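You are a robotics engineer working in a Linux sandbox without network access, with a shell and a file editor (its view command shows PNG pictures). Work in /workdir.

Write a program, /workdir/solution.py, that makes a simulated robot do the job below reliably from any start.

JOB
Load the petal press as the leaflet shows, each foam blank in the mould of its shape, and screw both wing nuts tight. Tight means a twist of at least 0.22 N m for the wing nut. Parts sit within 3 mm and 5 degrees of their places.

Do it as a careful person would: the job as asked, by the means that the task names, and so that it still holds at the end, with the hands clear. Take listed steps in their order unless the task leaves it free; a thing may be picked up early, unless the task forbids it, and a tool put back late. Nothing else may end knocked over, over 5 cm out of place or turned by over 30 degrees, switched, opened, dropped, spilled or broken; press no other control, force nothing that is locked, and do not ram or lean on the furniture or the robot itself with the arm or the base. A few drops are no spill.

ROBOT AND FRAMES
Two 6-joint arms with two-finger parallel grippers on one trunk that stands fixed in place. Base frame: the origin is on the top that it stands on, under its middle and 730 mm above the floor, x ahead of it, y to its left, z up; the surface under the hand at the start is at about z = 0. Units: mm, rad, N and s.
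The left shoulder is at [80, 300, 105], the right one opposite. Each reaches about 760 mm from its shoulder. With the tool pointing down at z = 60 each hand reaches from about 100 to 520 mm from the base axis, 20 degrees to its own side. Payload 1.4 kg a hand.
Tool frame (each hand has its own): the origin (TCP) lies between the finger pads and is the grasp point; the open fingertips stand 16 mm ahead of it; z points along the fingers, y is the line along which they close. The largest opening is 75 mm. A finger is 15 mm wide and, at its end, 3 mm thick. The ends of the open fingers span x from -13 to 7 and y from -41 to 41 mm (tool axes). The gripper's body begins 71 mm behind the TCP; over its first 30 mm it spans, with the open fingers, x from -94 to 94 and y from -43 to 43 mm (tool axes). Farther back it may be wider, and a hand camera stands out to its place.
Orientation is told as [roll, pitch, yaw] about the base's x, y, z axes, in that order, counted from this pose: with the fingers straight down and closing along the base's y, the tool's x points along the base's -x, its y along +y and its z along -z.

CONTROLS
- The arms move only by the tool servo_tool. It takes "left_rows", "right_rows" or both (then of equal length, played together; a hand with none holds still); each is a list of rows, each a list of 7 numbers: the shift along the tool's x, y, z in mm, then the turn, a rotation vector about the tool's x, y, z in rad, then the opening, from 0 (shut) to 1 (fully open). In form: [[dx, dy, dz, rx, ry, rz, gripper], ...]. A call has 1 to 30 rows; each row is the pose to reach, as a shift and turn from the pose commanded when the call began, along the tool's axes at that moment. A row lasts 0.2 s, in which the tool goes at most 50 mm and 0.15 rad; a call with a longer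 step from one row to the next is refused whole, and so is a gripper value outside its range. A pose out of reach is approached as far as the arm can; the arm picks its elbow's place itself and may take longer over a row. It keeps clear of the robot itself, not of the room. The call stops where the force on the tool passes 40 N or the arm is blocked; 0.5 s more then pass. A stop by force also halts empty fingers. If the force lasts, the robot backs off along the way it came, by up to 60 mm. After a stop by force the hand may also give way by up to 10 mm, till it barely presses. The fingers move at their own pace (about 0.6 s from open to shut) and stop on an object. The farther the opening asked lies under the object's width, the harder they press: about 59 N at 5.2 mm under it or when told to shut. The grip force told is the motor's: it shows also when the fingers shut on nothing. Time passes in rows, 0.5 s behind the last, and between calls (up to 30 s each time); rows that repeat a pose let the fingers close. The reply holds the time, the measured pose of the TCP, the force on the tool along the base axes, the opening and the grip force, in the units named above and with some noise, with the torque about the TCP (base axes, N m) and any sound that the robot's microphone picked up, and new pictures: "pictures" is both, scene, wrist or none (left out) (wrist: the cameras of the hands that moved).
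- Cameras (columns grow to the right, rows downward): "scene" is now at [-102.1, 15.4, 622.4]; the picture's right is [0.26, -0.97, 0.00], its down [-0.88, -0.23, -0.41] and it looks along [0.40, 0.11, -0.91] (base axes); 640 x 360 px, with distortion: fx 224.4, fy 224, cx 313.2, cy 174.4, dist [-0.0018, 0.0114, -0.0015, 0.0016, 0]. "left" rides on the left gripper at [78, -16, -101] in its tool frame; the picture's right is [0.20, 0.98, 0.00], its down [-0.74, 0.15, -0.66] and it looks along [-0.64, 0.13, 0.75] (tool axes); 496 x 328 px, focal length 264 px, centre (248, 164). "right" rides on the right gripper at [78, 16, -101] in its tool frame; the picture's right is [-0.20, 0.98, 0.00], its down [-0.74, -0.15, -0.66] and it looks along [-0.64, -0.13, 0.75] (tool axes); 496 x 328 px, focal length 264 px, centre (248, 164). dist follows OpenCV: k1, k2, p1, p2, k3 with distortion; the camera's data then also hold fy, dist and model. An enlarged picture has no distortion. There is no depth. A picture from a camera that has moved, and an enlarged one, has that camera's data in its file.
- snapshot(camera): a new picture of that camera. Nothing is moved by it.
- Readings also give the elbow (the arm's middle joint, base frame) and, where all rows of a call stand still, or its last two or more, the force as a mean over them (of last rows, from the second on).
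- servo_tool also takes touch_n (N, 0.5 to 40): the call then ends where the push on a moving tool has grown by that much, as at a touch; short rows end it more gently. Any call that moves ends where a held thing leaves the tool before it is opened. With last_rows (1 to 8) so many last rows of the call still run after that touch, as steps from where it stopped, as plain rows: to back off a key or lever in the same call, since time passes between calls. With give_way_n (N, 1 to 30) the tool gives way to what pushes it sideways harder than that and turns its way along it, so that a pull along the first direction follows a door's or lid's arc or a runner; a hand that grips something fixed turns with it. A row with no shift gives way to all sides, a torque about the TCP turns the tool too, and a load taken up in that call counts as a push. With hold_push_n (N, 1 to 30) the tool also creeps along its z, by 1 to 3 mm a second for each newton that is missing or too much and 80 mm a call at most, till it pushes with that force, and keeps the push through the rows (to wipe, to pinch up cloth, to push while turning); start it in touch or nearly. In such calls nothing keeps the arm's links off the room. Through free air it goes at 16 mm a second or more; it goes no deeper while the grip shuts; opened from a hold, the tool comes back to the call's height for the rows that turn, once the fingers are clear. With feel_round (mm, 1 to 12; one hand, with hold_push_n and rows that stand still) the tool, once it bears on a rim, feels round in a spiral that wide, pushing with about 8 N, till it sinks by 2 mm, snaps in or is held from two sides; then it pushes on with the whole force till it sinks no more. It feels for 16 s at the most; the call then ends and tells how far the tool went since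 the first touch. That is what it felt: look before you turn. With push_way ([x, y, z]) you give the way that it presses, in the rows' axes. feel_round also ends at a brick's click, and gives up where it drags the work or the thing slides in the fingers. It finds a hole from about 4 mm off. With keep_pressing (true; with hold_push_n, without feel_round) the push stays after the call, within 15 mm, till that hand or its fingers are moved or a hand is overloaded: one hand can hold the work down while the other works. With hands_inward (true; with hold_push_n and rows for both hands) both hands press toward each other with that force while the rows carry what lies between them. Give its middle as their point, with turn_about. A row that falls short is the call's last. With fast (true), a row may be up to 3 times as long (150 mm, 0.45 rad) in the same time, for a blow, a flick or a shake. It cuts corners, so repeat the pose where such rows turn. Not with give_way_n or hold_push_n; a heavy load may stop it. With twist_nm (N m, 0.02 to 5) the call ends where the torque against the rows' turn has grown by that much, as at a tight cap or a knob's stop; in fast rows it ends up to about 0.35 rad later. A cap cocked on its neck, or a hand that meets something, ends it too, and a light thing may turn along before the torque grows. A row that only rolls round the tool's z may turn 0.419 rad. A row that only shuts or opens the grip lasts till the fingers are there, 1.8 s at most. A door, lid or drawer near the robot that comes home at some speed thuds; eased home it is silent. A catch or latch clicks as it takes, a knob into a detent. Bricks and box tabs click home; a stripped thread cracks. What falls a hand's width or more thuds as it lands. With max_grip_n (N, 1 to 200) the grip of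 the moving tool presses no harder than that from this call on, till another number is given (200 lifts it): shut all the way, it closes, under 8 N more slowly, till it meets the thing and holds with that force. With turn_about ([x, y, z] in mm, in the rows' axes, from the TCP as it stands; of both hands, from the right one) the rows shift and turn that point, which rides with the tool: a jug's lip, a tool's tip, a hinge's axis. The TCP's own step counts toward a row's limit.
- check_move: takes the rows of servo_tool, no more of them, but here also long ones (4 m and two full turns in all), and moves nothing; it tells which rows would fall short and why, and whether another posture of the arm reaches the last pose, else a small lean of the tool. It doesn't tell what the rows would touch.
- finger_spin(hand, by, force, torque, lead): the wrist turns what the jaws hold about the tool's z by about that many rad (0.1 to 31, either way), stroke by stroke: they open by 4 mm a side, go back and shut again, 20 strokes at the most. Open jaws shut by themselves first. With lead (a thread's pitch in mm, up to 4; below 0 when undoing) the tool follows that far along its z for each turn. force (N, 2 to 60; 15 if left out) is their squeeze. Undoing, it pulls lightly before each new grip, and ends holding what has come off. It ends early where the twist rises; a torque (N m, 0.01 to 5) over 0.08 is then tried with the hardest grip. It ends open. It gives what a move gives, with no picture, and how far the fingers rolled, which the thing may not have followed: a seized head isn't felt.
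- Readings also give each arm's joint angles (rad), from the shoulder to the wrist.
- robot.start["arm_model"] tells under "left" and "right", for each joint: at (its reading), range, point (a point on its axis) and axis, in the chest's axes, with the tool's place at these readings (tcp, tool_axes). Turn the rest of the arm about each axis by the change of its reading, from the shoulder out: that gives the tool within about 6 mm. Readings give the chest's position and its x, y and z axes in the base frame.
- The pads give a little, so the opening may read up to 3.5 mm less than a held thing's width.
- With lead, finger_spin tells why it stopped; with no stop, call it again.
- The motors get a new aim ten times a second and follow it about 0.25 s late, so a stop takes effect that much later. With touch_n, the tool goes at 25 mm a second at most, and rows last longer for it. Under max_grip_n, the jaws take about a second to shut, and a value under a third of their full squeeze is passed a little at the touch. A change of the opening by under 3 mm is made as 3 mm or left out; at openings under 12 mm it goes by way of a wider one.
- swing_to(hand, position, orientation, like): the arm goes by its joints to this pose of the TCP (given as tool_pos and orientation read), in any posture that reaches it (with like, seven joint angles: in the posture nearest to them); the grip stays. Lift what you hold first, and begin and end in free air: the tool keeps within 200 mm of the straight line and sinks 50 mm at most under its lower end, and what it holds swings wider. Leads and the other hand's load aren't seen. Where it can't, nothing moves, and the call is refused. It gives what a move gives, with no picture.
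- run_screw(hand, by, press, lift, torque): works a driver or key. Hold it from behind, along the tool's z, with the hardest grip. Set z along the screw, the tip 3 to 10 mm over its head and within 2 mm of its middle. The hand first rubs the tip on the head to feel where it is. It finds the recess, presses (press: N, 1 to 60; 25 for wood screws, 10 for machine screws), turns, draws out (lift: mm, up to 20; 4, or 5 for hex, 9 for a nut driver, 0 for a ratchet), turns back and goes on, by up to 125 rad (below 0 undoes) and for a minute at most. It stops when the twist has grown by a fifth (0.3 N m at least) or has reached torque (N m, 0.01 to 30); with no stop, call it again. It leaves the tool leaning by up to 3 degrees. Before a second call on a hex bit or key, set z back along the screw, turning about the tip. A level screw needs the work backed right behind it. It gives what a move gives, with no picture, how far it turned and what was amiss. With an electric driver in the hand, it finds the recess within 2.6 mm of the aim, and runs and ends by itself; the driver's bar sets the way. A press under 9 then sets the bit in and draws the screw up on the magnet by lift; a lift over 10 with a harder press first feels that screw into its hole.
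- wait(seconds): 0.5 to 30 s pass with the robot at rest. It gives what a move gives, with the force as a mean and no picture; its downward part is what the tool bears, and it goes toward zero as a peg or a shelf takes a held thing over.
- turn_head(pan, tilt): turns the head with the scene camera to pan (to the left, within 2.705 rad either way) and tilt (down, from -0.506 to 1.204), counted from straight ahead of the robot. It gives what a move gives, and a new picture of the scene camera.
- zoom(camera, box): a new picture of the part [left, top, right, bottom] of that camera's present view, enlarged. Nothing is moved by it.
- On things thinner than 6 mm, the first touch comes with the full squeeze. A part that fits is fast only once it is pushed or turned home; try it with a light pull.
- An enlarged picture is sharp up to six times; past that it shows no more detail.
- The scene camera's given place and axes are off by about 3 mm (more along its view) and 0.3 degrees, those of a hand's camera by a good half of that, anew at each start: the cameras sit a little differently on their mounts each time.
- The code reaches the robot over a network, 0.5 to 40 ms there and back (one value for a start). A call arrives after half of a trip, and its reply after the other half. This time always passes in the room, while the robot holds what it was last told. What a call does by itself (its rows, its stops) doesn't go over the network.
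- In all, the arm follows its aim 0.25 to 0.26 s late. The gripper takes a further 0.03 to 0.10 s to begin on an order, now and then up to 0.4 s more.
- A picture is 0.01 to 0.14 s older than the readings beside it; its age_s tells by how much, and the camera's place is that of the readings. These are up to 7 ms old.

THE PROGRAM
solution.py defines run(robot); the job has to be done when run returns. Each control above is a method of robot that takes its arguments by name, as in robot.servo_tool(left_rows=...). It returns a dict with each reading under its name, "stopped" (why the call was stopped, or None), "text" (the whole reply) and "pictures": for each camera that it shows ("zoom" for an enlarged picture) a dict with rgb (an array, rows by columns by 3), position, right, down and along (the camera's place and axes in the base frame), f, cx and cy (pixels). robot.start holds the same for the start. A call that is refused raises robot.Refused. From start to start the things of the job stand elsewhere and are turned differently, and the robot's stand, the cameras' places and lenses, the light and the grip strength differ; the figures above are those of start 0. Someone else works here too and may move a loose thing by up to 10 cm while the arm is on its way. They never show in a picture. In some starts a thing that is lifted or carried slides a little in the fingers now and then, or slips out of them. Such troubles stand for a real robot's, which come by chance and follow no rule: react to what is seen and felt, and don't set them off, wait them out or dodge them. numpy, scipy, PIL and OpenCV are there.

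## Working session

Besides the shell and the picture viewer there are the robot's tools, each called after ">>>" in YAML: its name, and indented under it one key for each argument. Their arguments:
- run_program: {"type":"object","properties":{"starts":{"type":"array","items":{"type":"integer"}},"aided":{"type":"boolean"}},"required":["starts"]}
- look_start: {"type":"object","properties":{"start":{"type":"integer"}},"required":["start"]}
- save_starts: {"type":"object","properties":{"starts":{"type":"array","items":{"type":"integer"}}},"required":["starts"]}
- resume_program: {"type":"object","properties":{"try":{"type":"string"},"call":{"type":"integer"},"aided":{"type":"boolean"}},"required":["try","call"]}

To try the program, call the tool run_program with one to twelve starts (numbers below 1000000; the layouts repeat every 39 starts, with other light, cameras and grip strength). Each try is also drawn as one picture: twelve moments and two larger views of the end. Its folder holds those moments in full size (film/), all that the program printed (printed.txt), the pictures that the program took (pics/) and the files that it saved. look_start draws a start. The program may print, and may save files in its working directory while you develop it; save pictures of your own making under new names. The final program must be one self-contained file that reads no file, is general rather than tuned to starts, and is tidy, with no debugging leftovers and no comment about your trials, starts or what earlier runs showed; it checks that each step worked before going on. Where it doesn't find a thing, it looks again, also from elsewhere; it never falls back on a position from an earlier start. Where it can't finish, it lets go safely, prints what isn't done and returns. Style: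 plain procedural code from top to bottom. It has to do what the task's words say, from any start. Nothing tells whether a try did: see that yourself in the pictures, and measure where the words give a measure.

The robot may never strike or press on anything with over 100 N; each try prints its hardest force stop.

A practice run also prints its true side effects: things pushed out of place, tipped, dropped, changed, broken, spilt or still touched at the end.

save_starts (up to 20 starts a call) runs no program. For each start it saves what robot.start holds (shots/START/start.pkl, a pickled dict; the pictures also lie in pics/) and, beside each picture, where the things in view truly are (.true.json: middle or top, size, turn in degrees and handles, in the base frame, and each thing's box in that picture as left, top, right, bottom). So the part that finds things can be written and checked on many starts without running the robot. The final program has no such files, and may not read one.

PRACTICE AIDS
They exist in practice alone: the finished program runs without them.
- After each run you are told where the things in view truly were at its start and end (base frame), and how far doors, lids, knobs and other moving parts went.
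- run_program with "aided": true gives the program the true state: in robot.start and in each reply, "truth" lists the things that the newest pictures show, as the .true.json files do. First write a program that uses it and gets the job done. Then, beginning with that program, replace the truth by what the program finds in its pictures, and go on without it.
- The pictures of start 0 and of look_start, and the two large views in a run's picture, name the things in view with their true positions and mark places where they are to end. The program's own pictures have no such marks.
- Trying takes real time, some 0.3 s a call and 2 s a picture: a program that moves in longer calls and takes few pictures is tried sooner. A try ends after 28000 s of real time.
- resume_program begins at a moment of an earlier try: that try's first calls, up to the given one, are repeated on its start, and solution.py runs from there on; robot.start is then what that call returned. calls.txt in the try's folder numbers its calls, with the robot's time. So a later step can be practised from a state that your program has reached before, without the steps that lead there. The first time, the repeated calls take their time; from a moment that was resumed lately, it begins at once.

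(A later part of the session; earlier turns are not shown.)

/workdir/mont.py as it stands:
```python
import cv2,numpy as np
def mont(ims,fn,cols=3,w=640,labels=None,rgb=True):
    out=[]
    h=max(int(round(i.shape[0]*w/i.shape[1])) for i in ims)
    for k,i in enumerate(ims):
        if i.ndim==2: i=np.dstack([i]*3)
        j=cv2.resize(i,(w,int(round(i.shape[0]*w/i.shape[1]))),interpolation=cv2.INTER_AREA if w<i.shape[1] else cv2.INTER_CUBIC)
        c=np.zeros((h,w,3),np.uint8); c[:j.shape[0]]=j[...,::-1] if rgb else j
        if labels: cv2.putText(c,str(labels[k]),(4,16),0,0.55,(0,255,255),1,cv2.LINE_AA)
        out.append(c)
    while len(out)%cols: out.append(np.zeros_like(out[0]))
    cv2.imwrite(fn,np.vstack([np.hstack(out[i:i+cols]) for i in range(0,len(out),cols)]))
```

```bash
cd /workdir; grep -n "STEP\|setback\|CHECKPOINT" runs/074_start302/log.txt | head -60; awk '/STEP blue cover/{f=1} f{print; n++} n>150{exit}' runs/074_start302/log.txt | cut -c1-220
```

```text
90:CHECKPOINT blue_mould time 93.4 call 63
91:STEP blue mould
146:CHECKPOINT leaf time 139.4 call 100
147:STEP leaf
198:! setback: the leaf isn't in its place
226:! setback: the fingers have missed the leaf
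239:CHECKPOINT blue_cover time 236.7 call 179
240:STEP blue cover
558:! setback: the blue cover won't go on the studs
864:! setback: the blue cover won't go on the studs
919:CHECKPOINT orange_mould time 648.1 call 603
920:STEP orange mould
968:CHECKPOINT lily time 687.6 call 636
969:STEP lily
1016:CHECKPOINT orange_cover time 731.1 call 671
1017:STEP orange cover
1402:! setback: the orange cover won't go on the studs
1629:! setback: the orange cover won't go on the studs
1691:CHECKPOINT teal_mould time 1190.2 call 1126
1692:STEP teal mould
1739:CHECKPOINT tulip time 1228.9 call 1159
1740:STEP tulip
1798:CHECKPOINT teal_cover time 1273.7 call 1198
1799:STEP teal cover
2059:! setback: the teal cover won't go on the studs
2214:! setback: the teal cover won't go on the studs
2276:CHECKPOINT bar time 1564.1 call 1503
2277:STEP bar
2336:CHECKPOINT washer_1 time 1605.5 call 1541
2337:STEP washer 1
2374:CHECKPOINT washer_2 time 1634.5 call 1568
2375:STEP washer 2
2423:CHECKPOINT nut_1 time 1668.3 call 1600
2424:STEP nut 1
2449:! setback: the nut 1 can't be handed over
2453:! setback: the nut 1 can't be handed over
2618:! setback: the nut 1 won't go on the studs
2938:CHECKPOINT nut_2 time 2496.3 call 2124
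2939:STEP nut 2
STEP blue cover
   plan blue cover: 18 ways from 5.1, direct 5.8, relay inf
   way right [ 16.51   0.   -18.56  -0.   -24.    -0.  ]
   travel left legs=1 checks=1 margin=-0 least 30 ends 30 30
   travel right legs=1 checks=1 margin=-0 least 30 ends 30 30
   TRUTH petal mould (283.0, 54.0, 20.0) 179.0 0
   TRUTH leaf blank (284.0, 55.0, 24.0) 1.0 0
   fit#81 right blue cover: q=0.94 n=135 chi=11.5 d=[ 1.94  7.02 -2.78  0.49 -0.49 -0.18]
   fit#82 right blue cover: q=0.93 n=162 chi=2.0 d=[ 1.23 -0.06 -0.97  0.17 -0.04  0.16]
   fit#83 right blue cover: q=0.95 n=181 chi=1.4 d=[ 0.5  -0.01 -0.63  0.25  0.01  0.01]
     try [ 0.52  0.9   5.52  0.19 -0.17  0.21] [-0.    0.77 -0.   -0.17 -0.32  0.17] [ 0.07  0.56  0.12 -0.54 -0.31  0.15]
     try [ 1.27  0.3   1.22  0.08 -0.04  0.03] [-0.   -0.    0.    0.32 -0.   -0.14] [ 0.02  0.   -0.04  0.23  0.14  0.01]
     try [0.76 0.5  1.22 0.15 0.08 0.04] [-0.   -0.   -0.    0.22 -0.13 -0.  ] [ 0.01 -0.04  0.05  0.33 -0.08 -0.03]
     try [-0.82  0.39  0.94  0.12  0.41  0.05] [-0.   -0.   -0.   -0.14 -0.08 -0.  ] [-0.02 -0.01  0.09 -0.34 -0.02 -0.07]
   align 4 [-0.25  0.33  0.77  0.08  0.25  0.1 ]
   gripped blue cover: 55.0 of 56.0, 56.0 N
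   TRUTH mould cover (502.0, -337.0, 26.0) 146.0 2
   fit#84 right blue cover: q=0.96 n=174 chi=0.1 d=[ 0.16  0.16 -0.17  0.3   0.09  0.06]
   held [-0.26  0.13 -0.88  0.28  0.35  0.03]
   plan blue cover: 18 ways from 5.1, direct 4.0, relay inf
   travel right legs=2 checks=5 margin=-0 least 10 ends 10 22
   TRUTH mould cover (278.0, 6.0, 140.0) 180.0 1
   fit#85 right blue cover: q=0.94 n=174 chi=0.0 d=[ 0.04  0.   -0.01  0.01 -0.05 -0.03]
   fit#86 right base: q=0.92 n=77 chi=4.7 d=[ 1.96  1.03  1.84  0.4  -0.27 -0.17]
   fit#87 scene blue cover: q=0.83 n=46 chi=8.4 d=[ 0.15 -1.58 -0.83  0.1   0.16 -0.25]
   fit#88 scene base: q=0.87 n=130 chi=2.2 d=[0.25 0.55 0.17 0.03 0.05 0.01]
   REL blue cover on base [ -2.64 -47.61 134.98  -0.84   0.77   0.16]
     try [ 0.43 -2.78 -2.06 -0.57  0.35 -0.18] [-0.   -0.3  -0.   -0.5   0.51 -0.  ] [-0.15  0.02 -0.06 -0.72  0.66 -0.02]
     try [ 0.5   1.24 -1.76  0.33  0.42 -0.03] [-0.   -0.27 -0.    0.27 -0.   -0.08] [-0.08 -0.01  0.03  0.06 -0.03 -0.05]
     try [ 0.32  0.98 -1.86  0.25  0.43  0.01] [-0.   -0.28 -0.    0.21 -0.   -0.  ] [-0.08 -0.02  0.04  0.12  0.07 -0.03]
     try [-0.06  0.58 -1.96  0.18  0.52  0.04] [-0.   -0.29  0.    0.   -0.1  -0.13] [-0.02  0.03 -0.1   0.11 -0.02 -0.16]
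     try [ 0.08  0.4  -1.74  0.11  0.52  0.14] [-0.   -0.27 -0.   -0.   -0.   -0.  ] [-0.   -0.26  0.12 -0.1  -0.02  0.02]
   align 5 [ 0.06  0.22 -0.49  0.3   0.41  0.12]
   TRUTH mould cover (282.0, 53.0, 126.0) 180.0 0
   fit#89 right blue cover: q=0.94 n=174 chi=0.2 d=[-0.04  0.12  0.02 -0.   -0.06  0.04]
   fit right base: only 0
   fit#90 scene blue cover: q=0.77 n=85 chi=3.6 d=[ 0.13  1.49 -0.79  0.18 -0.05  0.02]
   fit#91 scene base: q=0.89 n=94 chi=0.8 d=[ 0.1   0.32 -0.11  0.01 -0.    0.01]
   REL blue cover on base [ -0.18  -1.45 121.84   0.1    0.55   0.15]
   off [ 0.1   1.29  3.84 -0.1  -0.55  0.15]
     try [-0.07 -1.25 -1.16  0.1   0.55  0.15] [-0.    0.   -0.   -0.22  0.13  0.19] [ 0.05 -0.03  0.07 -0.52  0.34  0.05]
     try [-0.05  0.94 -1.21  0.64  0.62  0.18] [-0.   -0.   -0.    0.17 -0.16 -0.  ] [ 0.05 -0.01  0.01  0.01 -0.01  0.05]
     try [-0.05  0.86 -1.21  0.64  0.62  0.14] [-0.    0.   -0.    0.16 -0.15 -0.  ] [ 0.04  0.   -0.   -0.03  0.02 -0.08]
     try [-0.    0.93 -1.2   0.65  0.61  0.19] [-0.   -0.    0.    0.19 -0.16  0.16] [ 0.06 -0.01  0.05  0.01 -0.03  0.18]
     try [-0.03  0.75 -1.41  0.65  0.63  0.05] [-0.    0.   -0.    0.14 -0.13 -0.  ] [-0.07  0.01  0.02  0.05 -0.04 -0.04]
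     try [-0.14  0.52 -1.58  0.57  0.64  0.08] [-0.   -0.    0.   -0.   -0.12 -0.09] [-0.1   0.03  0.02  0.03 -0.03 -0.07]
     try [-0.22  0.37 -1.82  0.49  0.66  0.14] [-0.   -0.25 -0.   -0.   -0.12 -0.  ] [ 0.02 -0.1   0.07 -0.07 -0.08 -0.02]
   align 7 [-0.12  0.07 -1.68  0.48  0.6   0.16]
   TRUTH mould cover (282.0, 54.0, 126.0) 179.0 0
   fit#92 right blue cover: q=0.94 n=174 chi=0.0 d=[-0.03  0.05  0.01 -0.   -0.05 -0.01]
   fit right base: only 0
   fit#93 scene blue cover: q=0.76 n=83 chi=4.3 d=[-0.17  1.08 -0.13  0.06 -0.05  0.04]
   fit#94 scene base: q=0.88 n=96 chi=0.4 d=[ 0.07  0.19 -0.07  0.01  0.    0.01]
   REL blue cover on base [ -0.13  -1.02 121.2    0.41   0.69   0.16]
   off [ 0.06  0.9   3.2  -0.41 -0.69  0.16]
     try [-0.02 -0.82 -1.8   0.41  0.68  0.16] [-0.   -0.    0.   -0.14  0.08  0.18] [-0.09  0.1  -0.2  -0.08  0.46  0.09]
     try [-0.61  0.8  -1.55  0.76  0.91  0.18] [-0.  -0.  -0.  -0.  -0.3 -0. ] [-0.02 -0.04  0.08 -0.04 -0.25 -0.03]
     try [-0.22  0.45 -1.57  0.7   0.8   0.16] [-0.   -0.   -0.   -0.   -0.14 -0.  ] [ 0.09 -0.03  0.07 -0.07 -0.12  0.07]
   align 3 [ 0.15  0.35 -1.65  0.7   0.7   0.08]
   TRUTH mould cover (283.0, 55.0, 126.0) 179.0 0
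   fit#95 right blue cover: q=0.95 n=174 chi=0.0 d=[-0.01 -0.   -0.02  0.   -0.02 -0.03]
   fit right base: only 0
   fit#96 scene blue cover: q=0.78 n=83 chi=11.2 d=[-2.44  1.64 -0.07 -0.5   2.48 -0.04]
   fit#97 scene base: q=0.89 n=97 chi=0.2 d=[ 0.04  0.14 -0.06 -0.01 -0.    0.01]
   REL blue cover on base [  0.24  -0.89 121.16   0.63   0.72   0.07]
   off [-0.3   0.76  3.16 -0.63 -0.72  0.07]
     try [ 0.35 -0.69 -1.84  0.63  0.72  0.07] [-0.   -0.   -0.   -0.    0.16  0.23] [-0.03 -0.   -0.04  0.04  0.44  0.25]
     try [-0.55  0.05 -1.82  0.89  0.99 -0.08] [-0.   -0.   -0.   -0.   -0.16 -0.  ] [-0.04 -0.02  0.04 -0.02  0.01 -0.04]
     try [-0.62  0.01 -1.85  0.88  0.99 -0.04] [-0.   -0.   -0.   -0.   -0.18 -0.  ] [-0.    0.1  -0.13  0.14 -0.05  0.03]
     try [-0.47  0.1  -1.78  0.86  0.98 -0.07] [-0.   -0.   -0.   -0.   -0.15 -0.  ] [-0.01 -0.05  0.09 -0.06 -0.18 -0.03]
   align 4 [-0.22 -0.19 -1.81  0.8   0.89 -0.08]
   TRUTH mould cover (282.0, 55.0, 125.0) 179.0 1
   fit#98 right blue cover: q=0.93 n=174 chi=0.1 d=[ 0.02 -0.07 -0.02  0.   -0.04 -0.06]
   fit right base: only 0
   fit#99 scene blue cover: q=0.72 n=82 chi=6.4 d=[-0.19  1.04 -0.19  0.09 -0.01  0.11]
   fit#100 scene base: q=0.86 n=100 chi=0.1 d=[ 0.05  0.04 -0.02  0.03  0.01  0.01]
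   REL blue cover on base [ -0.21  -1.08 120.98   0.69   0.94  -0.06]
   off [ 0.14  0.96  2.98 -0.69 -0.94 -0.06]
   TRUTH mould cover (283.0, 55.0, 124.0) 179.0 0
   fit#101 right blue cover: q=0.93 n=174 chi=0.1 d=[ 0.03 -0.1  -0.02  0.    0.09 -0.08]
   fit#102 right base: not in view
   fit#103 scene blue cover: q=0.76 n=82 chi=2.5 d=[-0.18  0.62  0.01 -0.03 -0.01  0.09]
   fit#104 scene base: q=0.88 n=100 chi=0.1 d=[ 0.04  0.09 -0.05  0.01 -0.    0.02]
   REL blue cover on base [  1.13  -1.4  118.86   0.39   0.65  -0.13]
   REL blue cover on base [  1.13  -1.4  118.86   0.39   0.65  -0.13]
     try [ 0.69 -2.32 -4.86 -0.37  0.5  -0.2 ] [-0.   -0.7  -0.   -0.4   0.51 -0.  ] [-0.04 -1.19 -0.17 -0.48  0.47 -0.02]
     try [ 0.79  0.45  4.22  1.4  -0.03 -0.1 ] [-0.    0.59 -0.    0.21  0.15 -0.1 ] [-0.01  0.81  0.18  0.17  0.27 -0.14]
     try [-0.35  0.17 -1.76  0.64  0.65  0.04] [-0.   -0.   -0.   -0.   -0.13 -0.  ] [-0.05 -0.    0.    0.   -0.    0.01]
     try [-0.37  0.16 -1.77  0.64  0.65  0.04] [-0.   -0.   -0.   -0.   -0.13 -0.  ] [-0.01  0.11 -0.1   0.15 -0.2   0.04]
     try [-0.04 -0.07 -2.1   0.49  0.6  -0.02] [-0.   -0.27 -0.   -0.   -0.   -0.  ] [-0.01 -0.37  0.17 -0.15  0.02 -0.02]
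   align 5 [-0.2  -0.28 -0.94  0.68  0.51  0.  ]
   TRUTH mould cover (281.0, 55.0, 126.0) 179.0 0
   fit#105 right blue cover: q=0.94 n=174 chi=0.2 d=[ 0.03 -0.13 -0.    0.03  0.03 -0.06]
   fit right base: only 0
   fit#106 scene blue cover: q=0.73 n=84 chi=3.4 d=[ 0.48  1.15 -0.69  0.13 -0.05  0.06]
   fit#107 scene base: q=0.85 n=96 chi=0.0 d=[ 0.04  0.05 -0.03  0.01  0.    0.  ]
   REL blue cover on base [ -0.76  -1.42 121.42   0.51   0.57  -0.01]
   off [ 0.68  1.28  3.42 -0.51 -0.57 -0.01]
     try [-0.65 -1.21 -1.58  0.51  0.57 -0.01] [-0.  -0.  -0.  -0.3 -0.  -0. ] [-0.06  0.05  0.01 -0.51  0.01 -0.  ]
     try [ 0.35  0.74 -1.55  0.9   0.36 -0.  ] [-0.    0.   -0.    0.18 -0.   -0.  ] [-0.   -0.04  0.4   0.01 -0.03 -0.04]
     try [-0.32 -0.68 -3.31  0.56  0.52  0.01] [-0.   -0.43 -0.   -0.19 -0.   -0.  ] [ 0.19 -0.42  0.16 -0.21 -0.06  0.18]
   align 3 [-0.09 -0.42 -1.    1.02  0.26 -0.12]
   TRUTH mould cover (282.0, 56.0, 126.0) 179.0 1
   fit#108 right blue cover: q=0.94 n=174 chi=0.2 d=[-0.   -0.11  0.01  0.02 -0.05 -0.04]
   fit right base: only 0
   fit#109 scene blue cover: q=0.74 n=82 chi=3.9 d=[ 0.15  0.97 -0.3   0.08 -0.03  0.08]
   fit#110 scene base: q=0.88 n=96 chi=0.0 d=[ 0.04  0.03 -0.03  0.01 -0.   -0.  ]
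   REL blue cover on base [ -0.36  -1.35 121.71   0.91   0.36  -0.1 ]
   off [ 0.28  1.2   3.71 -0.91 -0.36 -0.1 ]
     try [-0.25 -1.14 -1.29  0.91  0.35 -0.1 ] [-0.   -0.   -0.   -0.24  0.09 -0.  ] [-0.04 -0.04  0.07 -0.41  0.17 -0.11]
     try [ 0.23  0.5  -1.12  1.28  0.25 -0.  ] [-0.    0.   -0.    0.12 -0.   -0.  ] [-0.11  0.01 -0.03  0.03  0.13 -0.09]
     try [-0.08  0.67 -1.12  1.3   0.33  0.08] [-0.   -0.   -0.    0.12 -0.13 -0.  ] [ 0.02 -0.05  0.06  0.17 -0.08  0.08]
     try [-0.23  0.09 -1.07  1.23  0.33  0.01] [-0.   -0.   -0.   -0.   -0.08 -0.  ] [-0.03  0.1  -0.13  0.13 -0.04  0.  ]
   align 4 [-0.11  0.17 -0.99  1.19  0.32  0.01]
   TRUTH mould cover (282.0, 57.0, 126.0) 179.0 1
   fit#111 right blue cover: q=0.94 n=174 chi=0.2 d=[ 0.03 -0.12  0.02 -0.01 -0.04 -0.03]
   fit right base: only 0
   fit#112 scene blue cover: q=0.71 n=83 chi=7.4 d=[ 0.24  1.32 -0.38  0.15 -0.04  0.1 ]
   fit#113 scene base: q=0.87 n=95 chi=0.0 d=[ 0.03  0.02 -0.02  0.01 -0.   -0.  ]
   REL blue cover on base [ -0.47  -1.01 121.66   1.03   0.42   0.04]
   off [ 0.39  0.86  3.66 -1.03 -0.42  0.04]
     try [-0.35 -0.8  -1.34  1.03  0.41  0.04] [-0.   -0.   -0.   -0.19 -0.   -0.  ] [-0.03  0.09 -0.08 -0.04  0.01  0.07]
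   align 1 [-0.18 -0.37 -1.38  1.09  0.4  -0.01]
   fit#114 right blue cover: q=0.94 n=174 chi=0.2 d=[-0.03 -0.13  0.01  0.02 -0.02 -0.05]
   fit right base: only 0
   fit#115 scene blue cover: q=0.70 n=82 chi=4.9 d=[ 0.07  0.81 -0.16  0.05 -0.01  0.1 ]
   fit#116 scene base: q=0.88 n=97 chi=0.0 d=[ 0.03 -0.   -0.02  0.01 -0.    0.  ]
   REL blue cover on base [ -0.34  -1.04 121.47   1.01   0.44   0.  ]
   off [ 0.26  0.9   3.47 -1.01 -0.44  0.  ]
   TRUTH mould cover (282.0, 57.0, 124.0) 179.0 1
   fit#117 right blue cover: q=0.94 n=174 chi=0.2 d=[-0.03 -0.14 -0.01  0.04 -0.1  -0.05]
   fit#118 right base: not in view
   fit#119 scene blue cover: q=0.73 n=82 chi=2.1 d=[-0.09  0.54 -0.03 -0.04 -0.01  0.06]
   fit#120 scene base: q=0.90 n=95 chi=0.0 d=[ 0.04  0.05 -0.02  0.01  0.    0.01]
   REL blue cover on base [ -0.09  -1.2  118.43   0.62   0.7    0.01]
   REL blue cover on base [ -0.09  -1.2  118.43   0.62   0.7    0.01]
     try [ 0.09 -1.8  -2.44 -0.43  0.05 -0.41] [-0.   -0.34 -0.   -0.4   0.31 -0.39] [-0.12 -0.66  0.22 -0.67  0.36 -0.55]
   align 1 [ 0.35  0.23  1.36  0.51 -0.27  0.06]
   TRUTH mould cover (282.0, 58.0, 129.0) 179.0 0
   fit#121 right blue cover: q=0.94 n=176 chi=0.4 d=[ 0.04 -0.13 -0.06  0.06 -0.22 -0.04]
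   fit right base: only 0
   fit#122 scene blue cover: q=0.69 n=87 chi=6.7 d=[ 0.43  1.76 -0.75  0.24 -0.08  0.07]
   fit#123 scene base: q=0.85 n=98 chi=0.0 d=[ 0.02  0.   -0.03 -0.   -0.    0.  ]
   REL blue cover on base [  0.49  -1.29 123.6    0.21   0.04   0.07]
   off [ 0.05  1.19  5.6  -0.21 -0.04  0.07]
     try [-0.06 -1.22  0.6   0.21  0.04  0.07] [-0.   -0.   -0.   -0.22  0.15  0.1 ] [-0.02  0.02 -0.01 -0.1   0.41  0.07]
     try [-1.02  0.    0.32  0.51  0.35  0.11] [-0.   -0.   -0.   -0.   -0.29  0.21] [-0.07  0.06 -0.06  0.07 -0.16  0.06]
     try [-0.77 -0.08  0.34  0.47  0.29  0.04] [-0.   -0.   -0.   -0.   -0.2   0.15] [-0.06  0.03 -0.05  0.01 -0.    0.  ]
     try [-0.72  0.05  0.4   0.48  0.28  0.05] [-0.   -0.    0.   -0.   -0.21  0.1 ] [ 0.02 -0.02  0.04 -0.03 -0.06  0.01]
     try [-0.65 -0.02  0.37  0.48  0.25  0.03] [-0.   -0.   -0.   -0.   -0.17  0.1 ] [ 0.01 -0.05  0.09 -0.08 -0.18  0.09]
   align 5 [-0.26 -0.24  0.35  0.46  0.12 -0.07]
```

```bash
cd /workdir && cat dev/fits.py | head -30; cat dev/debug.py | head -80; ls runs/074_start302 | head -20; ls runs/074_start302 | wc -l
```

```text
import sys,glob,cv2
sys.path.insert(0,'/workdir')
from mont import mont
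d=sorted(glob.glob(f'/workdir/runs/{sys.argv[1]}*'))[-1]
ids=[]
for a in sys.argv[2].split(','):
    ids+=list(range(int(a.split('-')[0]),int(a.split('-')[-1])+1))
fs=[f for i in ids for f in glob.glob(f'{d}/**/fit{i:03d}_*.jpg',recursive=True)]
cols=int(sys.argv[3]) if len(sys.argv)>3 else 3
mont([cv2.imread(f) for f in fs],'/workdir/pics/a.png',cols=cols,w=int(sys.argv[4]) if len(sys.argv)>4 else 1680//cols,labels=[f.split('/')[-1][3:-4] for f in fs],rgb=False)


# ================================================================ development helpers
import pickle, time
np.set_printoptions(precision=2, suppress=True, linewidth=200)
DBG = SimpleNamespace(n=0, save=True, truth={})


def fmt(d):
    return np.r_[d[:3], d[3:] / DEG]


def debug_fit(view, name, body, Z, found, chi):
    DBG.n += 1
    ok = hasattr(found, "d")
    print(f"   fit#{DBG.n} {view.camera} {name}: " + (f"q={found.quality:.2f} n={found.count} chi={chi:.1f} d={fmt(found.d)}" if ok else "not in view"))
    if not DBG.save:
        return
    im = cv2.resize(view.rgb, None, fx=2, fy=2, interpolation=cv2.INTER_CUBIC)
    bl = blockers_for(view, name)
    for T, col in ((Z, (255, 0, 255)),) + (((nudge(Z, found.d), (0, 255, 0)),) if ok else ()):
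        E, _ = visible_edges(view, body, T, bl)
        for u, v in project(view, apply(T, E[:, :3])) * 2:
            im[int(v) - 1:int(v) + 1, int(u) - 1:int(u) + 1] = col
    cv2.imwrite(f"fit{DBG.n:03d}_{name.replace(' ', '_')}.jpg", im[..., ::-1], [1, 85])


def dev_start(robot):
    S.robot, S.reply = robot, robot.start
    start_arms()
    start_filter()
    S.lenses = {c: as_view(c, robot.start["pictures"][c]) for c in robot.start["pictures"]}


def truth_things(robot, noise=1.0):
    """Things from the practice truth, as a survey would give them."""
    rng = np.random.default_rng(0)
    seen = {}
    for t in DBG.all_truth:
        seen[(t["name"], tuple(t["centre"]))] = t
    L = list(seen.values())
    def of(n, key): return sorted([t for t in L if t["name"] == n], key=key)
    named = {"base": of("press base", lambda t: 0)[0], "bar": of("clamp bar", lambda t: 0)[0]}
    for n in BLANKS:
        if of(n + " blank", lambda t: 0): named[n] = of(n + " blank", lambda t: 0)[0]
    named.update(zip(("teal mould", "blue mould", "orange mould"), of("petal mould", lambda t: t["centre"][0])))
    named.update(zip(("teal cover", "orange cover", "blue cover"), of("mould cover", lambda t: t["centre"][0])))
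    named.update(zip(("washer 1", "washer 2"), of("washer", lambda t: -t["centre"][1])))
    named.update(zip(("nut 1", "nut 2"), of("wing nut", lambda t: -t["centre"][1])))
    DBG.named = named
    for n, t in named.items():
        T = pose(t["centre"], (0, 0, t["yaw"] * DEG))
        sig = spread(2, 2, 2, 4, 4, 2)
        if n.startswith("nut"):
            T = T @ turn(x=np.pi / 2) @ shift(z=-11) @ turn(z=np.pi / 2); sig = spread(2, 2, 2, 5, 3, 12)
        else:
            T = T @ shift(z=-t["size"][2] / 2)
        if n == "base": sig = spread(2, 2, 0.2, 0.05, 0.05, 1)
        set_thing(n, T, sig)


def gather_truth(reply):
    DBG.all_truth = getattr(DBG, "all_truth", []) + list(reply.get("truth") or [])


def show_truth(reply, *words):
    for t in reply.get("truth") or []:
        if any(w in t["name"] for w in words):
            print("   TRUTH", {k: v for k, v in t.items() if k not in ("box", "size")})


def show_state(hand):
    sd = np.sqrt(np.diag(S.P))
    for key in (hand + " zeros", hand + " sag"):
        print("  ", key, S.x[S.slot[key]] / DEG, "+-", sd[S.slot[key]] / DEG)
    print("   foot", S.x[S.slot[hand + " foot"]], "+-", sd[S.slot[hand + " foot"]])
    for key in (hand + " mount", "scene"):
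        print("  ", key, fmt(S.x[S.slot[key]]), "+-", fmt(sd[S.slot[key]]))


bar.pkl
blue_cover.pkl
blue_mould.pkl
calls.txt
film
film.png
fit001_base.jpg
fit002_bar.jpg
fit003_blue_mould.jpg
fit004_blue_cover.jpg
fit005_leaf.jpg
fit006_orange_mould.jpg
fit007_orange_cover.jpg
fit008_lily.jpg
fit009_teal_mould.jpg
fit010_teal_cover.jpg
fit011_tulip.jpg
fit012_washer_1.jpg
fit013_nut_1.jpg
fit014_washer_2.jpg
947
```

```bash
cd /workdir && python3 dev/fits.py 074_start302 90,93,109,122 2 900
```

```text
(no output)
```

View /workdir/pics/a.png

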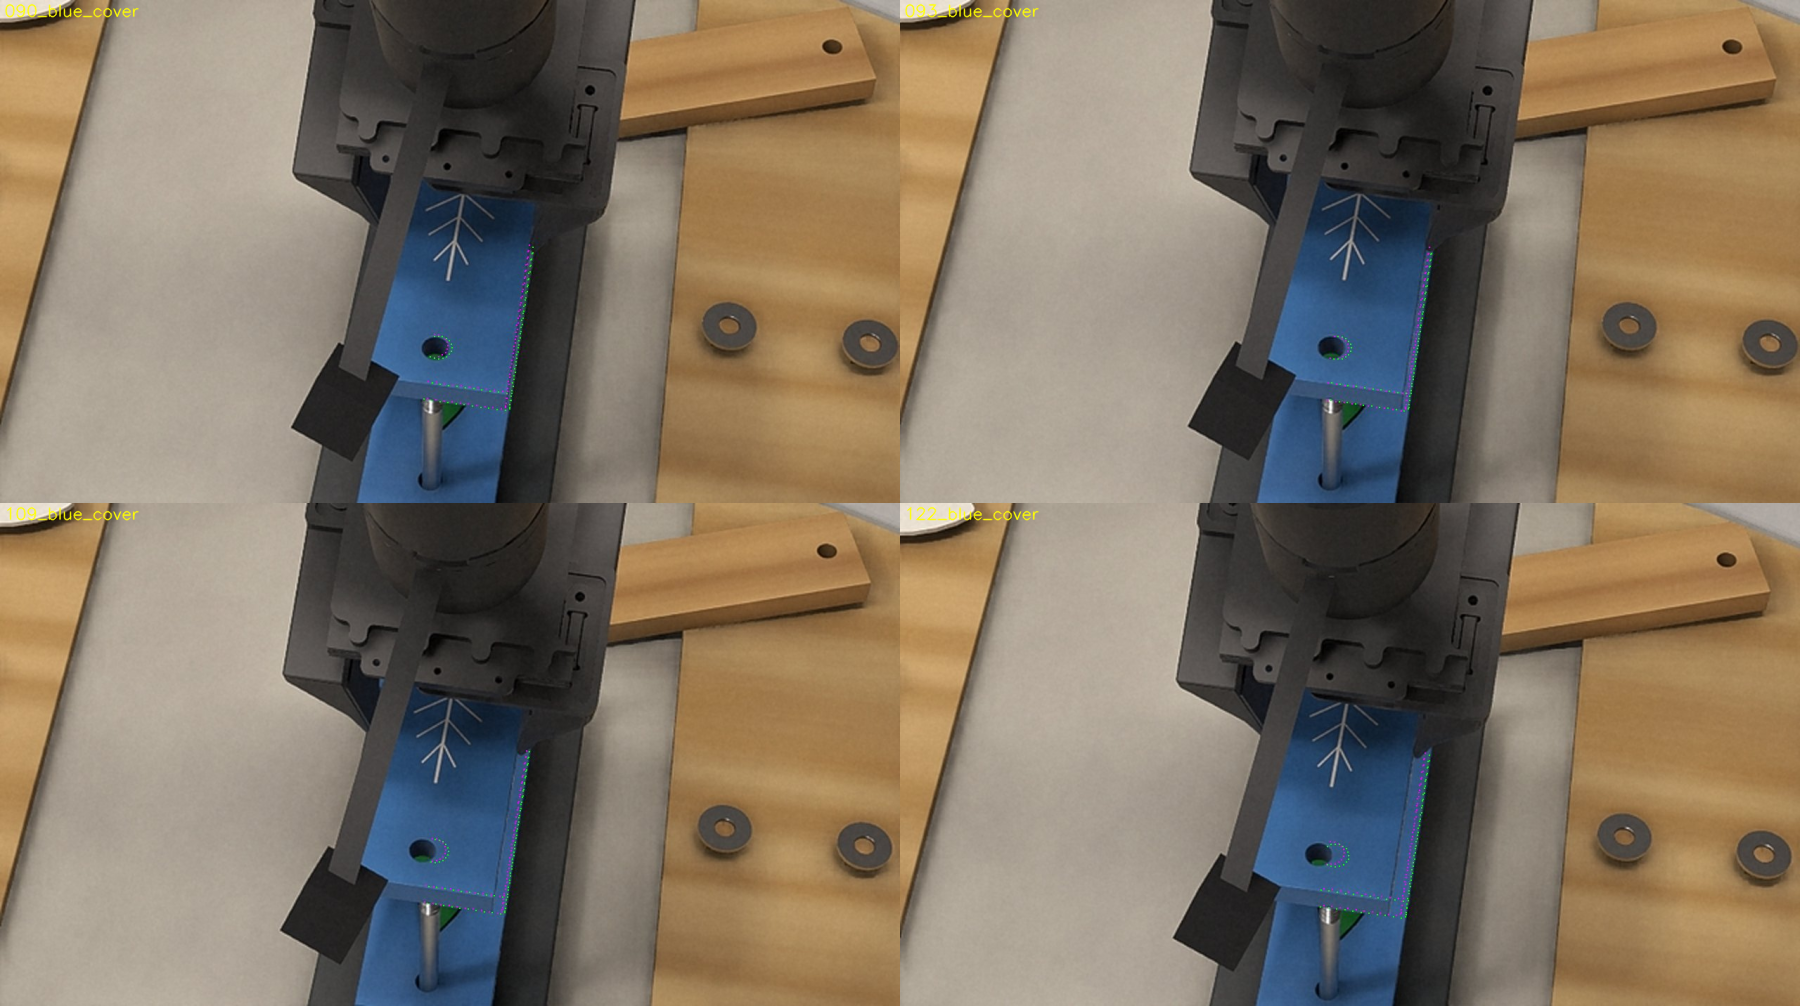

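```bash
cd /workdir && sed -n '1017,1690p' runs/074_start302/log.txt | grep -v "try \[\|align\|only 0" | awk '/scene .*cover|REL|TRUTH|setback|way|plan|relay|held/' | cut -c1-130 | awk '!/REL/ || NR%2==0' | head -150
```

```text
   plan orange cover: 65 ways from 4.4, direct 5.3, relay inf
   way right [ 26.51   0.   -18.56  -0.   -24.    -0.  ]
   TRUTH mould cover (282.0, 53.0, 32.0) 179.0 0
   TRUTH petal mould (282.0, 53.0, 44.0) -1.0 0
   TRUTH lily blank (282.0, 53.0, 48.0) 179.0 0
   TRUTH mould cover (377.0, -257.0, 34.0) -90.0 0
   held [-0.02  0.38  0.83  0.58  0.4  -0.02]
   plan orange cover: 65 ways from 4.4, direct 4.3, relay inf
   TRUTH mould cover (278.0, 9.0, 141.0) 180.0 2
   fit#335 scene orange cover: q=0.18 n=38 chi=0.0 d=[-0.23  0.02  0.12  0.01 -0.02 -0.  ]
   TRUTH mould cover (283.0, 59.0, 126.0) 179.0 2
   fit#338 scene orange cover: q=0.68 n=84 chi=10.5 d=[-2.11  2.48 -0.27 -0.76  2.41  0.04]
   REL orange cover on base [  0.17  -1.94 122.18  -0.64   0.22   0.19]
   TRUTH mould cover (283.0, 60.0, 126.0) 179.0 1
   fit#341 scene orange cover: q=0.65 n=84 chi=0.0 d=[-2.43  2.   -0.08 -0.76  2.53  0.17]
   TRUTH mould cover (283.0, 60.0, 124.0) 179.0 2
   fit#345 scene orange cover: q=0.67 n=98 chi=492.1 d=[13.56  2.44 -1.3  -1.23 15.26 -0.24]
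   REL orange cover on base [-13.92  -2.35 119.84   0.06 -14.3   -0.11]
   TRUTH mould cover (302.0, 84.0, 124.0) -179.0 11
   fit#348 scene orange cover: q=0.87 n=47 chi=38.7 d=[  1.83 -10.43   0.96  -1.3    0.45   0.47]
   REL orange cover on base [ 19.66  21.15 120.8    4.41  10.48   1.14]
   TRUTH mould cover (280.0, 58.0, 126.0) 179.0 1
   fit#351 scene orange cover: q=0.50 n=60 chi=0.0 d=[ 0.6   0.81 -0.64  0.14 -0.06  0.06]
   TRUTH mould cover (281.0, 59.0, 126.0) 179.0 1
   fit#354 scene orange cover: q=0.53 n=62 chi=0.0 d=[ 0.74  1.6  -0.95  0.28 -0.1   0.14]
   REL orange cover on base [ -0.4   -0.57 123.17   1.87  -1.05  -0.07]
   TRUTH mould cover (281.0, 59.0, 125.0) 179.0 1
   fit#357 scene orange cover: q=0.63 n=82 chi=0.0 d=[ 0.57  1.84 -0.96  0.32 -0.1   0.09]
   REL orange cover on base [ -0.2   -0.4  121.48   1.29  -0.6    0.03]
   TRUTH mould cover (282.0, 59.0, 125.0) 179.0 2
   fit#361 scene orange cover: q=0.68 n=85 chi=9.8 d=[-1.49  2.25 -0.45 -0.82  2.64  0.12]
   fit#365 scene orange cover: q=0.68 n=97 chi=678.0 d=[14.88  2.02 -1.14 -1.09 15.49 -0.16]
   TRUTH mould cover (308.0, 57.0, 131.0) 179.0 8
   fit#368 scene orange cover: q=0.70 n=41 chi=2.4 d=[-2.01  0.67  1.81 -0.15  0.22 -0.18]
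   REL orange cover on base [ 22.98  -1.76 127.19   4.58   7.74   0.05]
   fit#372 scene orange cover: q=0.66 n=86 chi=10.7 d=[-1.39  2.27  0.04 -0.81  2.06  0.18]
   REL orange cover on base [  0.17  -2.27 124.29  -0.92   0.88   0.  ]
   fit#376 scene orange cover: q=0.65 n=85 chi=0.0 d=[-1.56  1.05 -0.06 -1.54  1.73  0.19]
   REL orange cover on base [  1.13  -1.41 120.01  -1.75   0.36  -0.15]
   TRUTH mould cover (282.0, 60.0, 125.0) 179.0 1
   fit#380 scene orange cover: q=0.67 n=80 chi=8.6 d=[-1.65  1.97 -0.27 -0.75  2.08  0.13]
   REL orange cover on base [ -1.18  -2.25 121.19  -0.35   0.29  -0.04]
   TRUTH mould cover (282.0, 61.0, 125.0) 179.0 1
   fit#384 scene orange cover: q=0.66 n=80 chi=12.1 d=[-1.48  1.74 -0.17 -0.79  1.92  0.18]
   TRUTH mould cover (282.0, 63.0, 126.0) 179.0 0
   fit#388 scene orange cover: q=0.66 n=80 chi=19.2 d=[-2.27  2.13 -0.05 -0.61  2.27  0.13]
   REL orange cover on base [ -0.95  -1.56 121.92   0.12   0.29   0.1 ]
   TRUTH mould cover (281.0, 64.0, 126.0) 179.0 0
   fit#392 scene orange cover: q=0.68 n=94 chi=775.1 d=[14.5   2.1  -0.88 -0.73 15.11  0.05]
   TRUTH mould cover (282.0, 64.0, 124.0) 179.0 0
   fit#396 scene orange cover: q=0.73 n=127 chi=625.8 d=[25.16  3.91 -2.62 -0.83 15.16 -0.04]
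   REL orange cover on base [-26.36  -2.52 121.43   0.29 -14.28  -0.31]
   TRUTH mould cover (313.0, 84.0, 123.0) -179.0 8
   fit#399 scene orange cover: q=0.26 n=41 chi=0.0 d=[ 0.14 -0.74  0.05 -0.07  0.04  0.02]
   REL orange cover on base [ 20.56  20.2  121.63   5.45   5.1    0.97]
   TRUTH mould cover (293.0, 61.0, 126.0) 180.0 1
   fit#402 scene orange cover: q=0.84 n=73 chi=22.4 d=[ 0.06 -8.75  1.93 -1.12  2.03  1.03]
   TRUTH mould cover (286.0, 55.0, 126.0) 179.0 1
   fit#405 scene orange cover: q=0.64 n=77 chi=0.0 d=[-0.66  2.14 -0.41  0.26 -0.18  0.1 ]
   REL orange cover on base [  1.25  -0.04 123.13   0.98   1.22  -0.05]
   TRUTH mould cover (288.0, 55.0, 124.0) 179.0 1
   fit#409 scene orange cover: q=0.81 n=83 chi=21.0 d=[-0.76 -3.    1.66 -0.55  0.17 -0.25]
   REL orange cover on base [  4.12   2.56 121.75   0.8   -0.12  -0.42]
   TRUTH mould cover (285.0, 55.0, 125.0) 179.0 2
   fit#413 scene orange cover: q=0.72 n=75 chi=15.6 d=[-3.85  1.66 -0.07 -0.6   1.43 -0.06]
   TRUTH mould cover (284.0, 57.0, 125.0) 179.0 1
   fit#417 scene orange cover: q=0.70 n=77 chi=11.7 d=[-2.55  1.64 -0.06 -0.53  1.51  0.12]
   REL orange cover on base [  0.11  -2.07 122.91   0.37   1.09  -0.05]
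   TRUTH mould cover (282.0, 58.0, 126.0) 179.0 2
   fit#421 scene orange cover: q=0.69 n=77 chi=16.4 d=[-2.45  1.63  0.13 -0.35  1.89  0.29]
   TRUTH mould cover (282.0, 59.0, 126.0) 179.0 2
   fit#425 scene orange cover: q=0.65 n=57 chi=0.0 d=[-2.02  1.26  0.4  -1.01  1.96  0.44]
   REL orange cover on base [ -1.61  -0.6  123.77   0.96   1.62  -0.03]
   TRUTH mould cover (284.0, 60.0, 124.0) 179.0 1
   fit#429 scene orange cover: q=0.64 n=86 chi=0.0 d=[-2.88  2.76 -0.08 -0.71  1.99  0.64]
   REL orange cover on base [  0.6    0.85 120.34   0.25   0.38  -0.2 ]
! setback: the orange cover won't go on the studs
   plan orange cover: 65 ways from 4.4, direct 4.3, relay inf
   TRUTH mould cover (280.0, 18.0, 143.0) 179.0 0
   fit#433 scene orange cover: q=0.25 n=36 chi=0.0 d=[-0.31  0.03  0.19  0.    0.   -0.01]
   TRUTH mould cover (283.0, 60.0, 125.0) 179.0 1
   fit#437 scene orange cover: q=0.67 n=84 chi=9.8 d=[-2.17  2.2   0.17 -0.69  1.66  0.14]
   REL orange cover on base [ -0.46  -2.17 122.09  -0.32   0.44   0.04]
   TRUTH mould cover (283.0, 61.0, 125.0) 179.0 1
   fit#441 scene orange cover: q=0.65 n=82 chi=0.0 d=[-2.08  1.77 -0.06 -0.64  1.81  0.27]
   TRUTH mould cover (283.0, 61.0, 124.0) 179.0 1
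   fit#445 scene orange cover: q=0.64 n=86 chi=0.0 d=[-2.02  2.4  -0.25 -0.7   1.87  0.34]
   REL orange cover on base [  0.47   0.31 119.92  -0.19   0.27  -0.02]
   fit#449 scene orange cover: q=0.68 n=83 chi=10.5 d=[-1.28  2.27 -0.36 -0.55  1.43  0.1 ]
   TRUTH mould cover (283.0, 62.0, 127.0) 179.0 0
   fit#453 scene orange cover: q=0.67 n=80 chi=15.6 d=[-2.1   1.98 -0.05 -0.54  2.02  0.23]
   REL orange cover on base [ -0.29  -1.86 122.99   0.15   0.26   0.06]
   TRUTH mould cover (282.0, 63.0, 127.0) 179.0 0
   fit#457 scene orange cover: q=0.67 n=81 chi=13.7 d=[-1.78  2.06 -0.11 -0.4   1.93  0.15]
   TRUTH mould cover (283.0, 64.0, 126.0) 179.0 0
   fit#461 scene orange cover: q=0.64 n=82 chi=0.0 d=[-2.    2.08 -0.01 -0.45  1.98  0.36]
   REL orange cover on base [ -0.35  -0.18 122.75   0.63   0.49  -0.09]
   TRUTH mould cover (283.0, 64.0, 124.0) 179.0 0
   fit#465 scene orange cover: q=0.63 n=86 chi=0.0 d=[-2.04  2.7  -0.1  -0.75  1.87  0.44]
   REL orange cover on base [  0.13   0.56 119.47   0.18   0.42  -0.17]
   fit#469 scene orange cover: q=0.57 n=82 chi=0.0 d=[ 0.06  1.78 -0.37  0.27 -0.06  0.09]
   REL orange cover on base [ -0.07  -0.5  121.75  -0.31   0.31  -0.05]
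   TRUTH mould cover (283.0, 62.0, 125.0) 179.0 1
   fit#473 scene orange cover: q=0.65 n=86 chi=9.2 d=[-1.4   2.   -0.26 -0.75  1.53  0.18]
   TRUTH mould cover (283.0, 64.0, 125.0) 179.0 1
   fit#477 scene orange cover: q=0.62 n=85 chi=0.0 d=[-1.97  2.41 -0.17 -0.77  1.96  0.26]
   REL orange cover on base [  0.47   0.22 121.87   0.06   0.38   0.  ]
   TRUTH mould cover (283.0, 64.0, 124.0) 179.0 1
   fit#481 scene orange cover: q=0.63 n=88 chi=0.0 d=[-1.8   2.89 -0.29 -0.82  1.75  0.39]
   REL orange cover on base [  0.93   0.82 119.65  -0.26   0.34  -0.06]
   TRUTH mould cover (282.0, 62.0, 125.0) 179.0 1
   fit#485 scene orange cover: q=0.57 n=82 chi=0.0 d=[ 0.18  1.95 -0.48  0.31 -0.09  0.1 ]
   TRUTH mould cover (282.0, 62.0, 124.0) 179.0 2
   fit#489 scene orange cover: q=0.64 n=88 chi=0.0 d=[-1.27  2.72 -0.39 -1.09  1.47  0.26]
   REL orange cover on base [  0.03   0.39 119.63  -0.76   0.27  -0.13]
   TRUTH mould cover (283.0, 62.0, 127.0) 179.0 1
   fit#493 scene orange cover: q=0.58 n=83 chi=0.0 d=[ 0.26  2.34 -0.66  0.39 -0.1   0.11]
   REL orange cover on base [  1.06   0.05 123.8    0.22  -0.06  -0.08]
   TRUTH mould cover (284.0, 61.0, 124.0) 179.0 2
   fit#497 scene orange cover: q=0.65 n=88 chi=0.0 d=[-1.32  2.58 -0.39 -1.18  1.72  0.13]
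   REL orange cover on base [  1.76   0.2  119.9   -0.85   0.32  -0.03]
   TRUTH mould cover (280.0, 60.0, 127.0) 179.0 1
   fit#501 scene orange cover: q=0.64 n=80 chi=0.0 d=[ 0.21  1.55 -0.45  0.23 -0.06  0.08]
   fit#505 scene orange cover: q=0.56 n=80 chi=0.0 d=[ 0.92 -1.07  0.47  0.36 -0.5  -3.87]
   REL orange cover on base [ -1.13   1.69 121.03  -0.34   0.07   0.04]
! setback: the orange cover won't go on the studs
   TRUTH mould cover (193.0, 153.0, 22.0) 180.0 3
   TRUTH mould cover (192.0, 153.0, 6.0) -180.0 0
   plan orange cover: 65 ways from 4.4, direct 4.9, relay inf
   way left [ 33.33   0.   -18.4   -0.   -12.    -0.  ]
   TRUTH mould cover (192.0, 154.0, 29.0) -180.0 0
   held [ 0.86 -0.05  0.1   0.61  0.23  0.06]
   plan orange cover: 65 ways from 4.4, direct 3.2, relay inf
   TRUTH mould cover (280.0, 104.0, 145.0) 179.0 1
   fit#515 scene orange cover: q=0.90 n=39 chi=0.0 d=[ 0.06 -0.01 -0.02  0.02  0.   -0.01]
   TRUTH mould cover (282.0, 54.0, 126.0) 180.0 0
   fit#519 scene orange cover: q=0.95 n=31 chi=0.3 d=[-0.31  0.06  0.15 -0.01  0.01  0.05]
   REL orange cover on base [ -0.51   0.87 121.28  -0.11   0.1    0.12]
   fit#523 scene orange cover: q=0.96 n=31 chi=0.2 d=[-0.18  0.    0.11 -0.   -0.01  0.03]
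   REL orange cover on base [ -0.23   0.46 121.94  -0.2   -0.05   0.06]
   TRUTH mould cover (283.0, 53.0, 112.0) 179.0 2
   fit#527 scene orange cover: q=0.93 n=32 chi=0.2 d=[-0.14 -0.09  0.15  0.02 -0.01  0.  ]
   REL orange cover on base [ -0.03  -0.04 107.99   1.83   1.57  -0.09]
   TRUTH mould cover (282.0, 53.0, 56.0) 179.0 0
```

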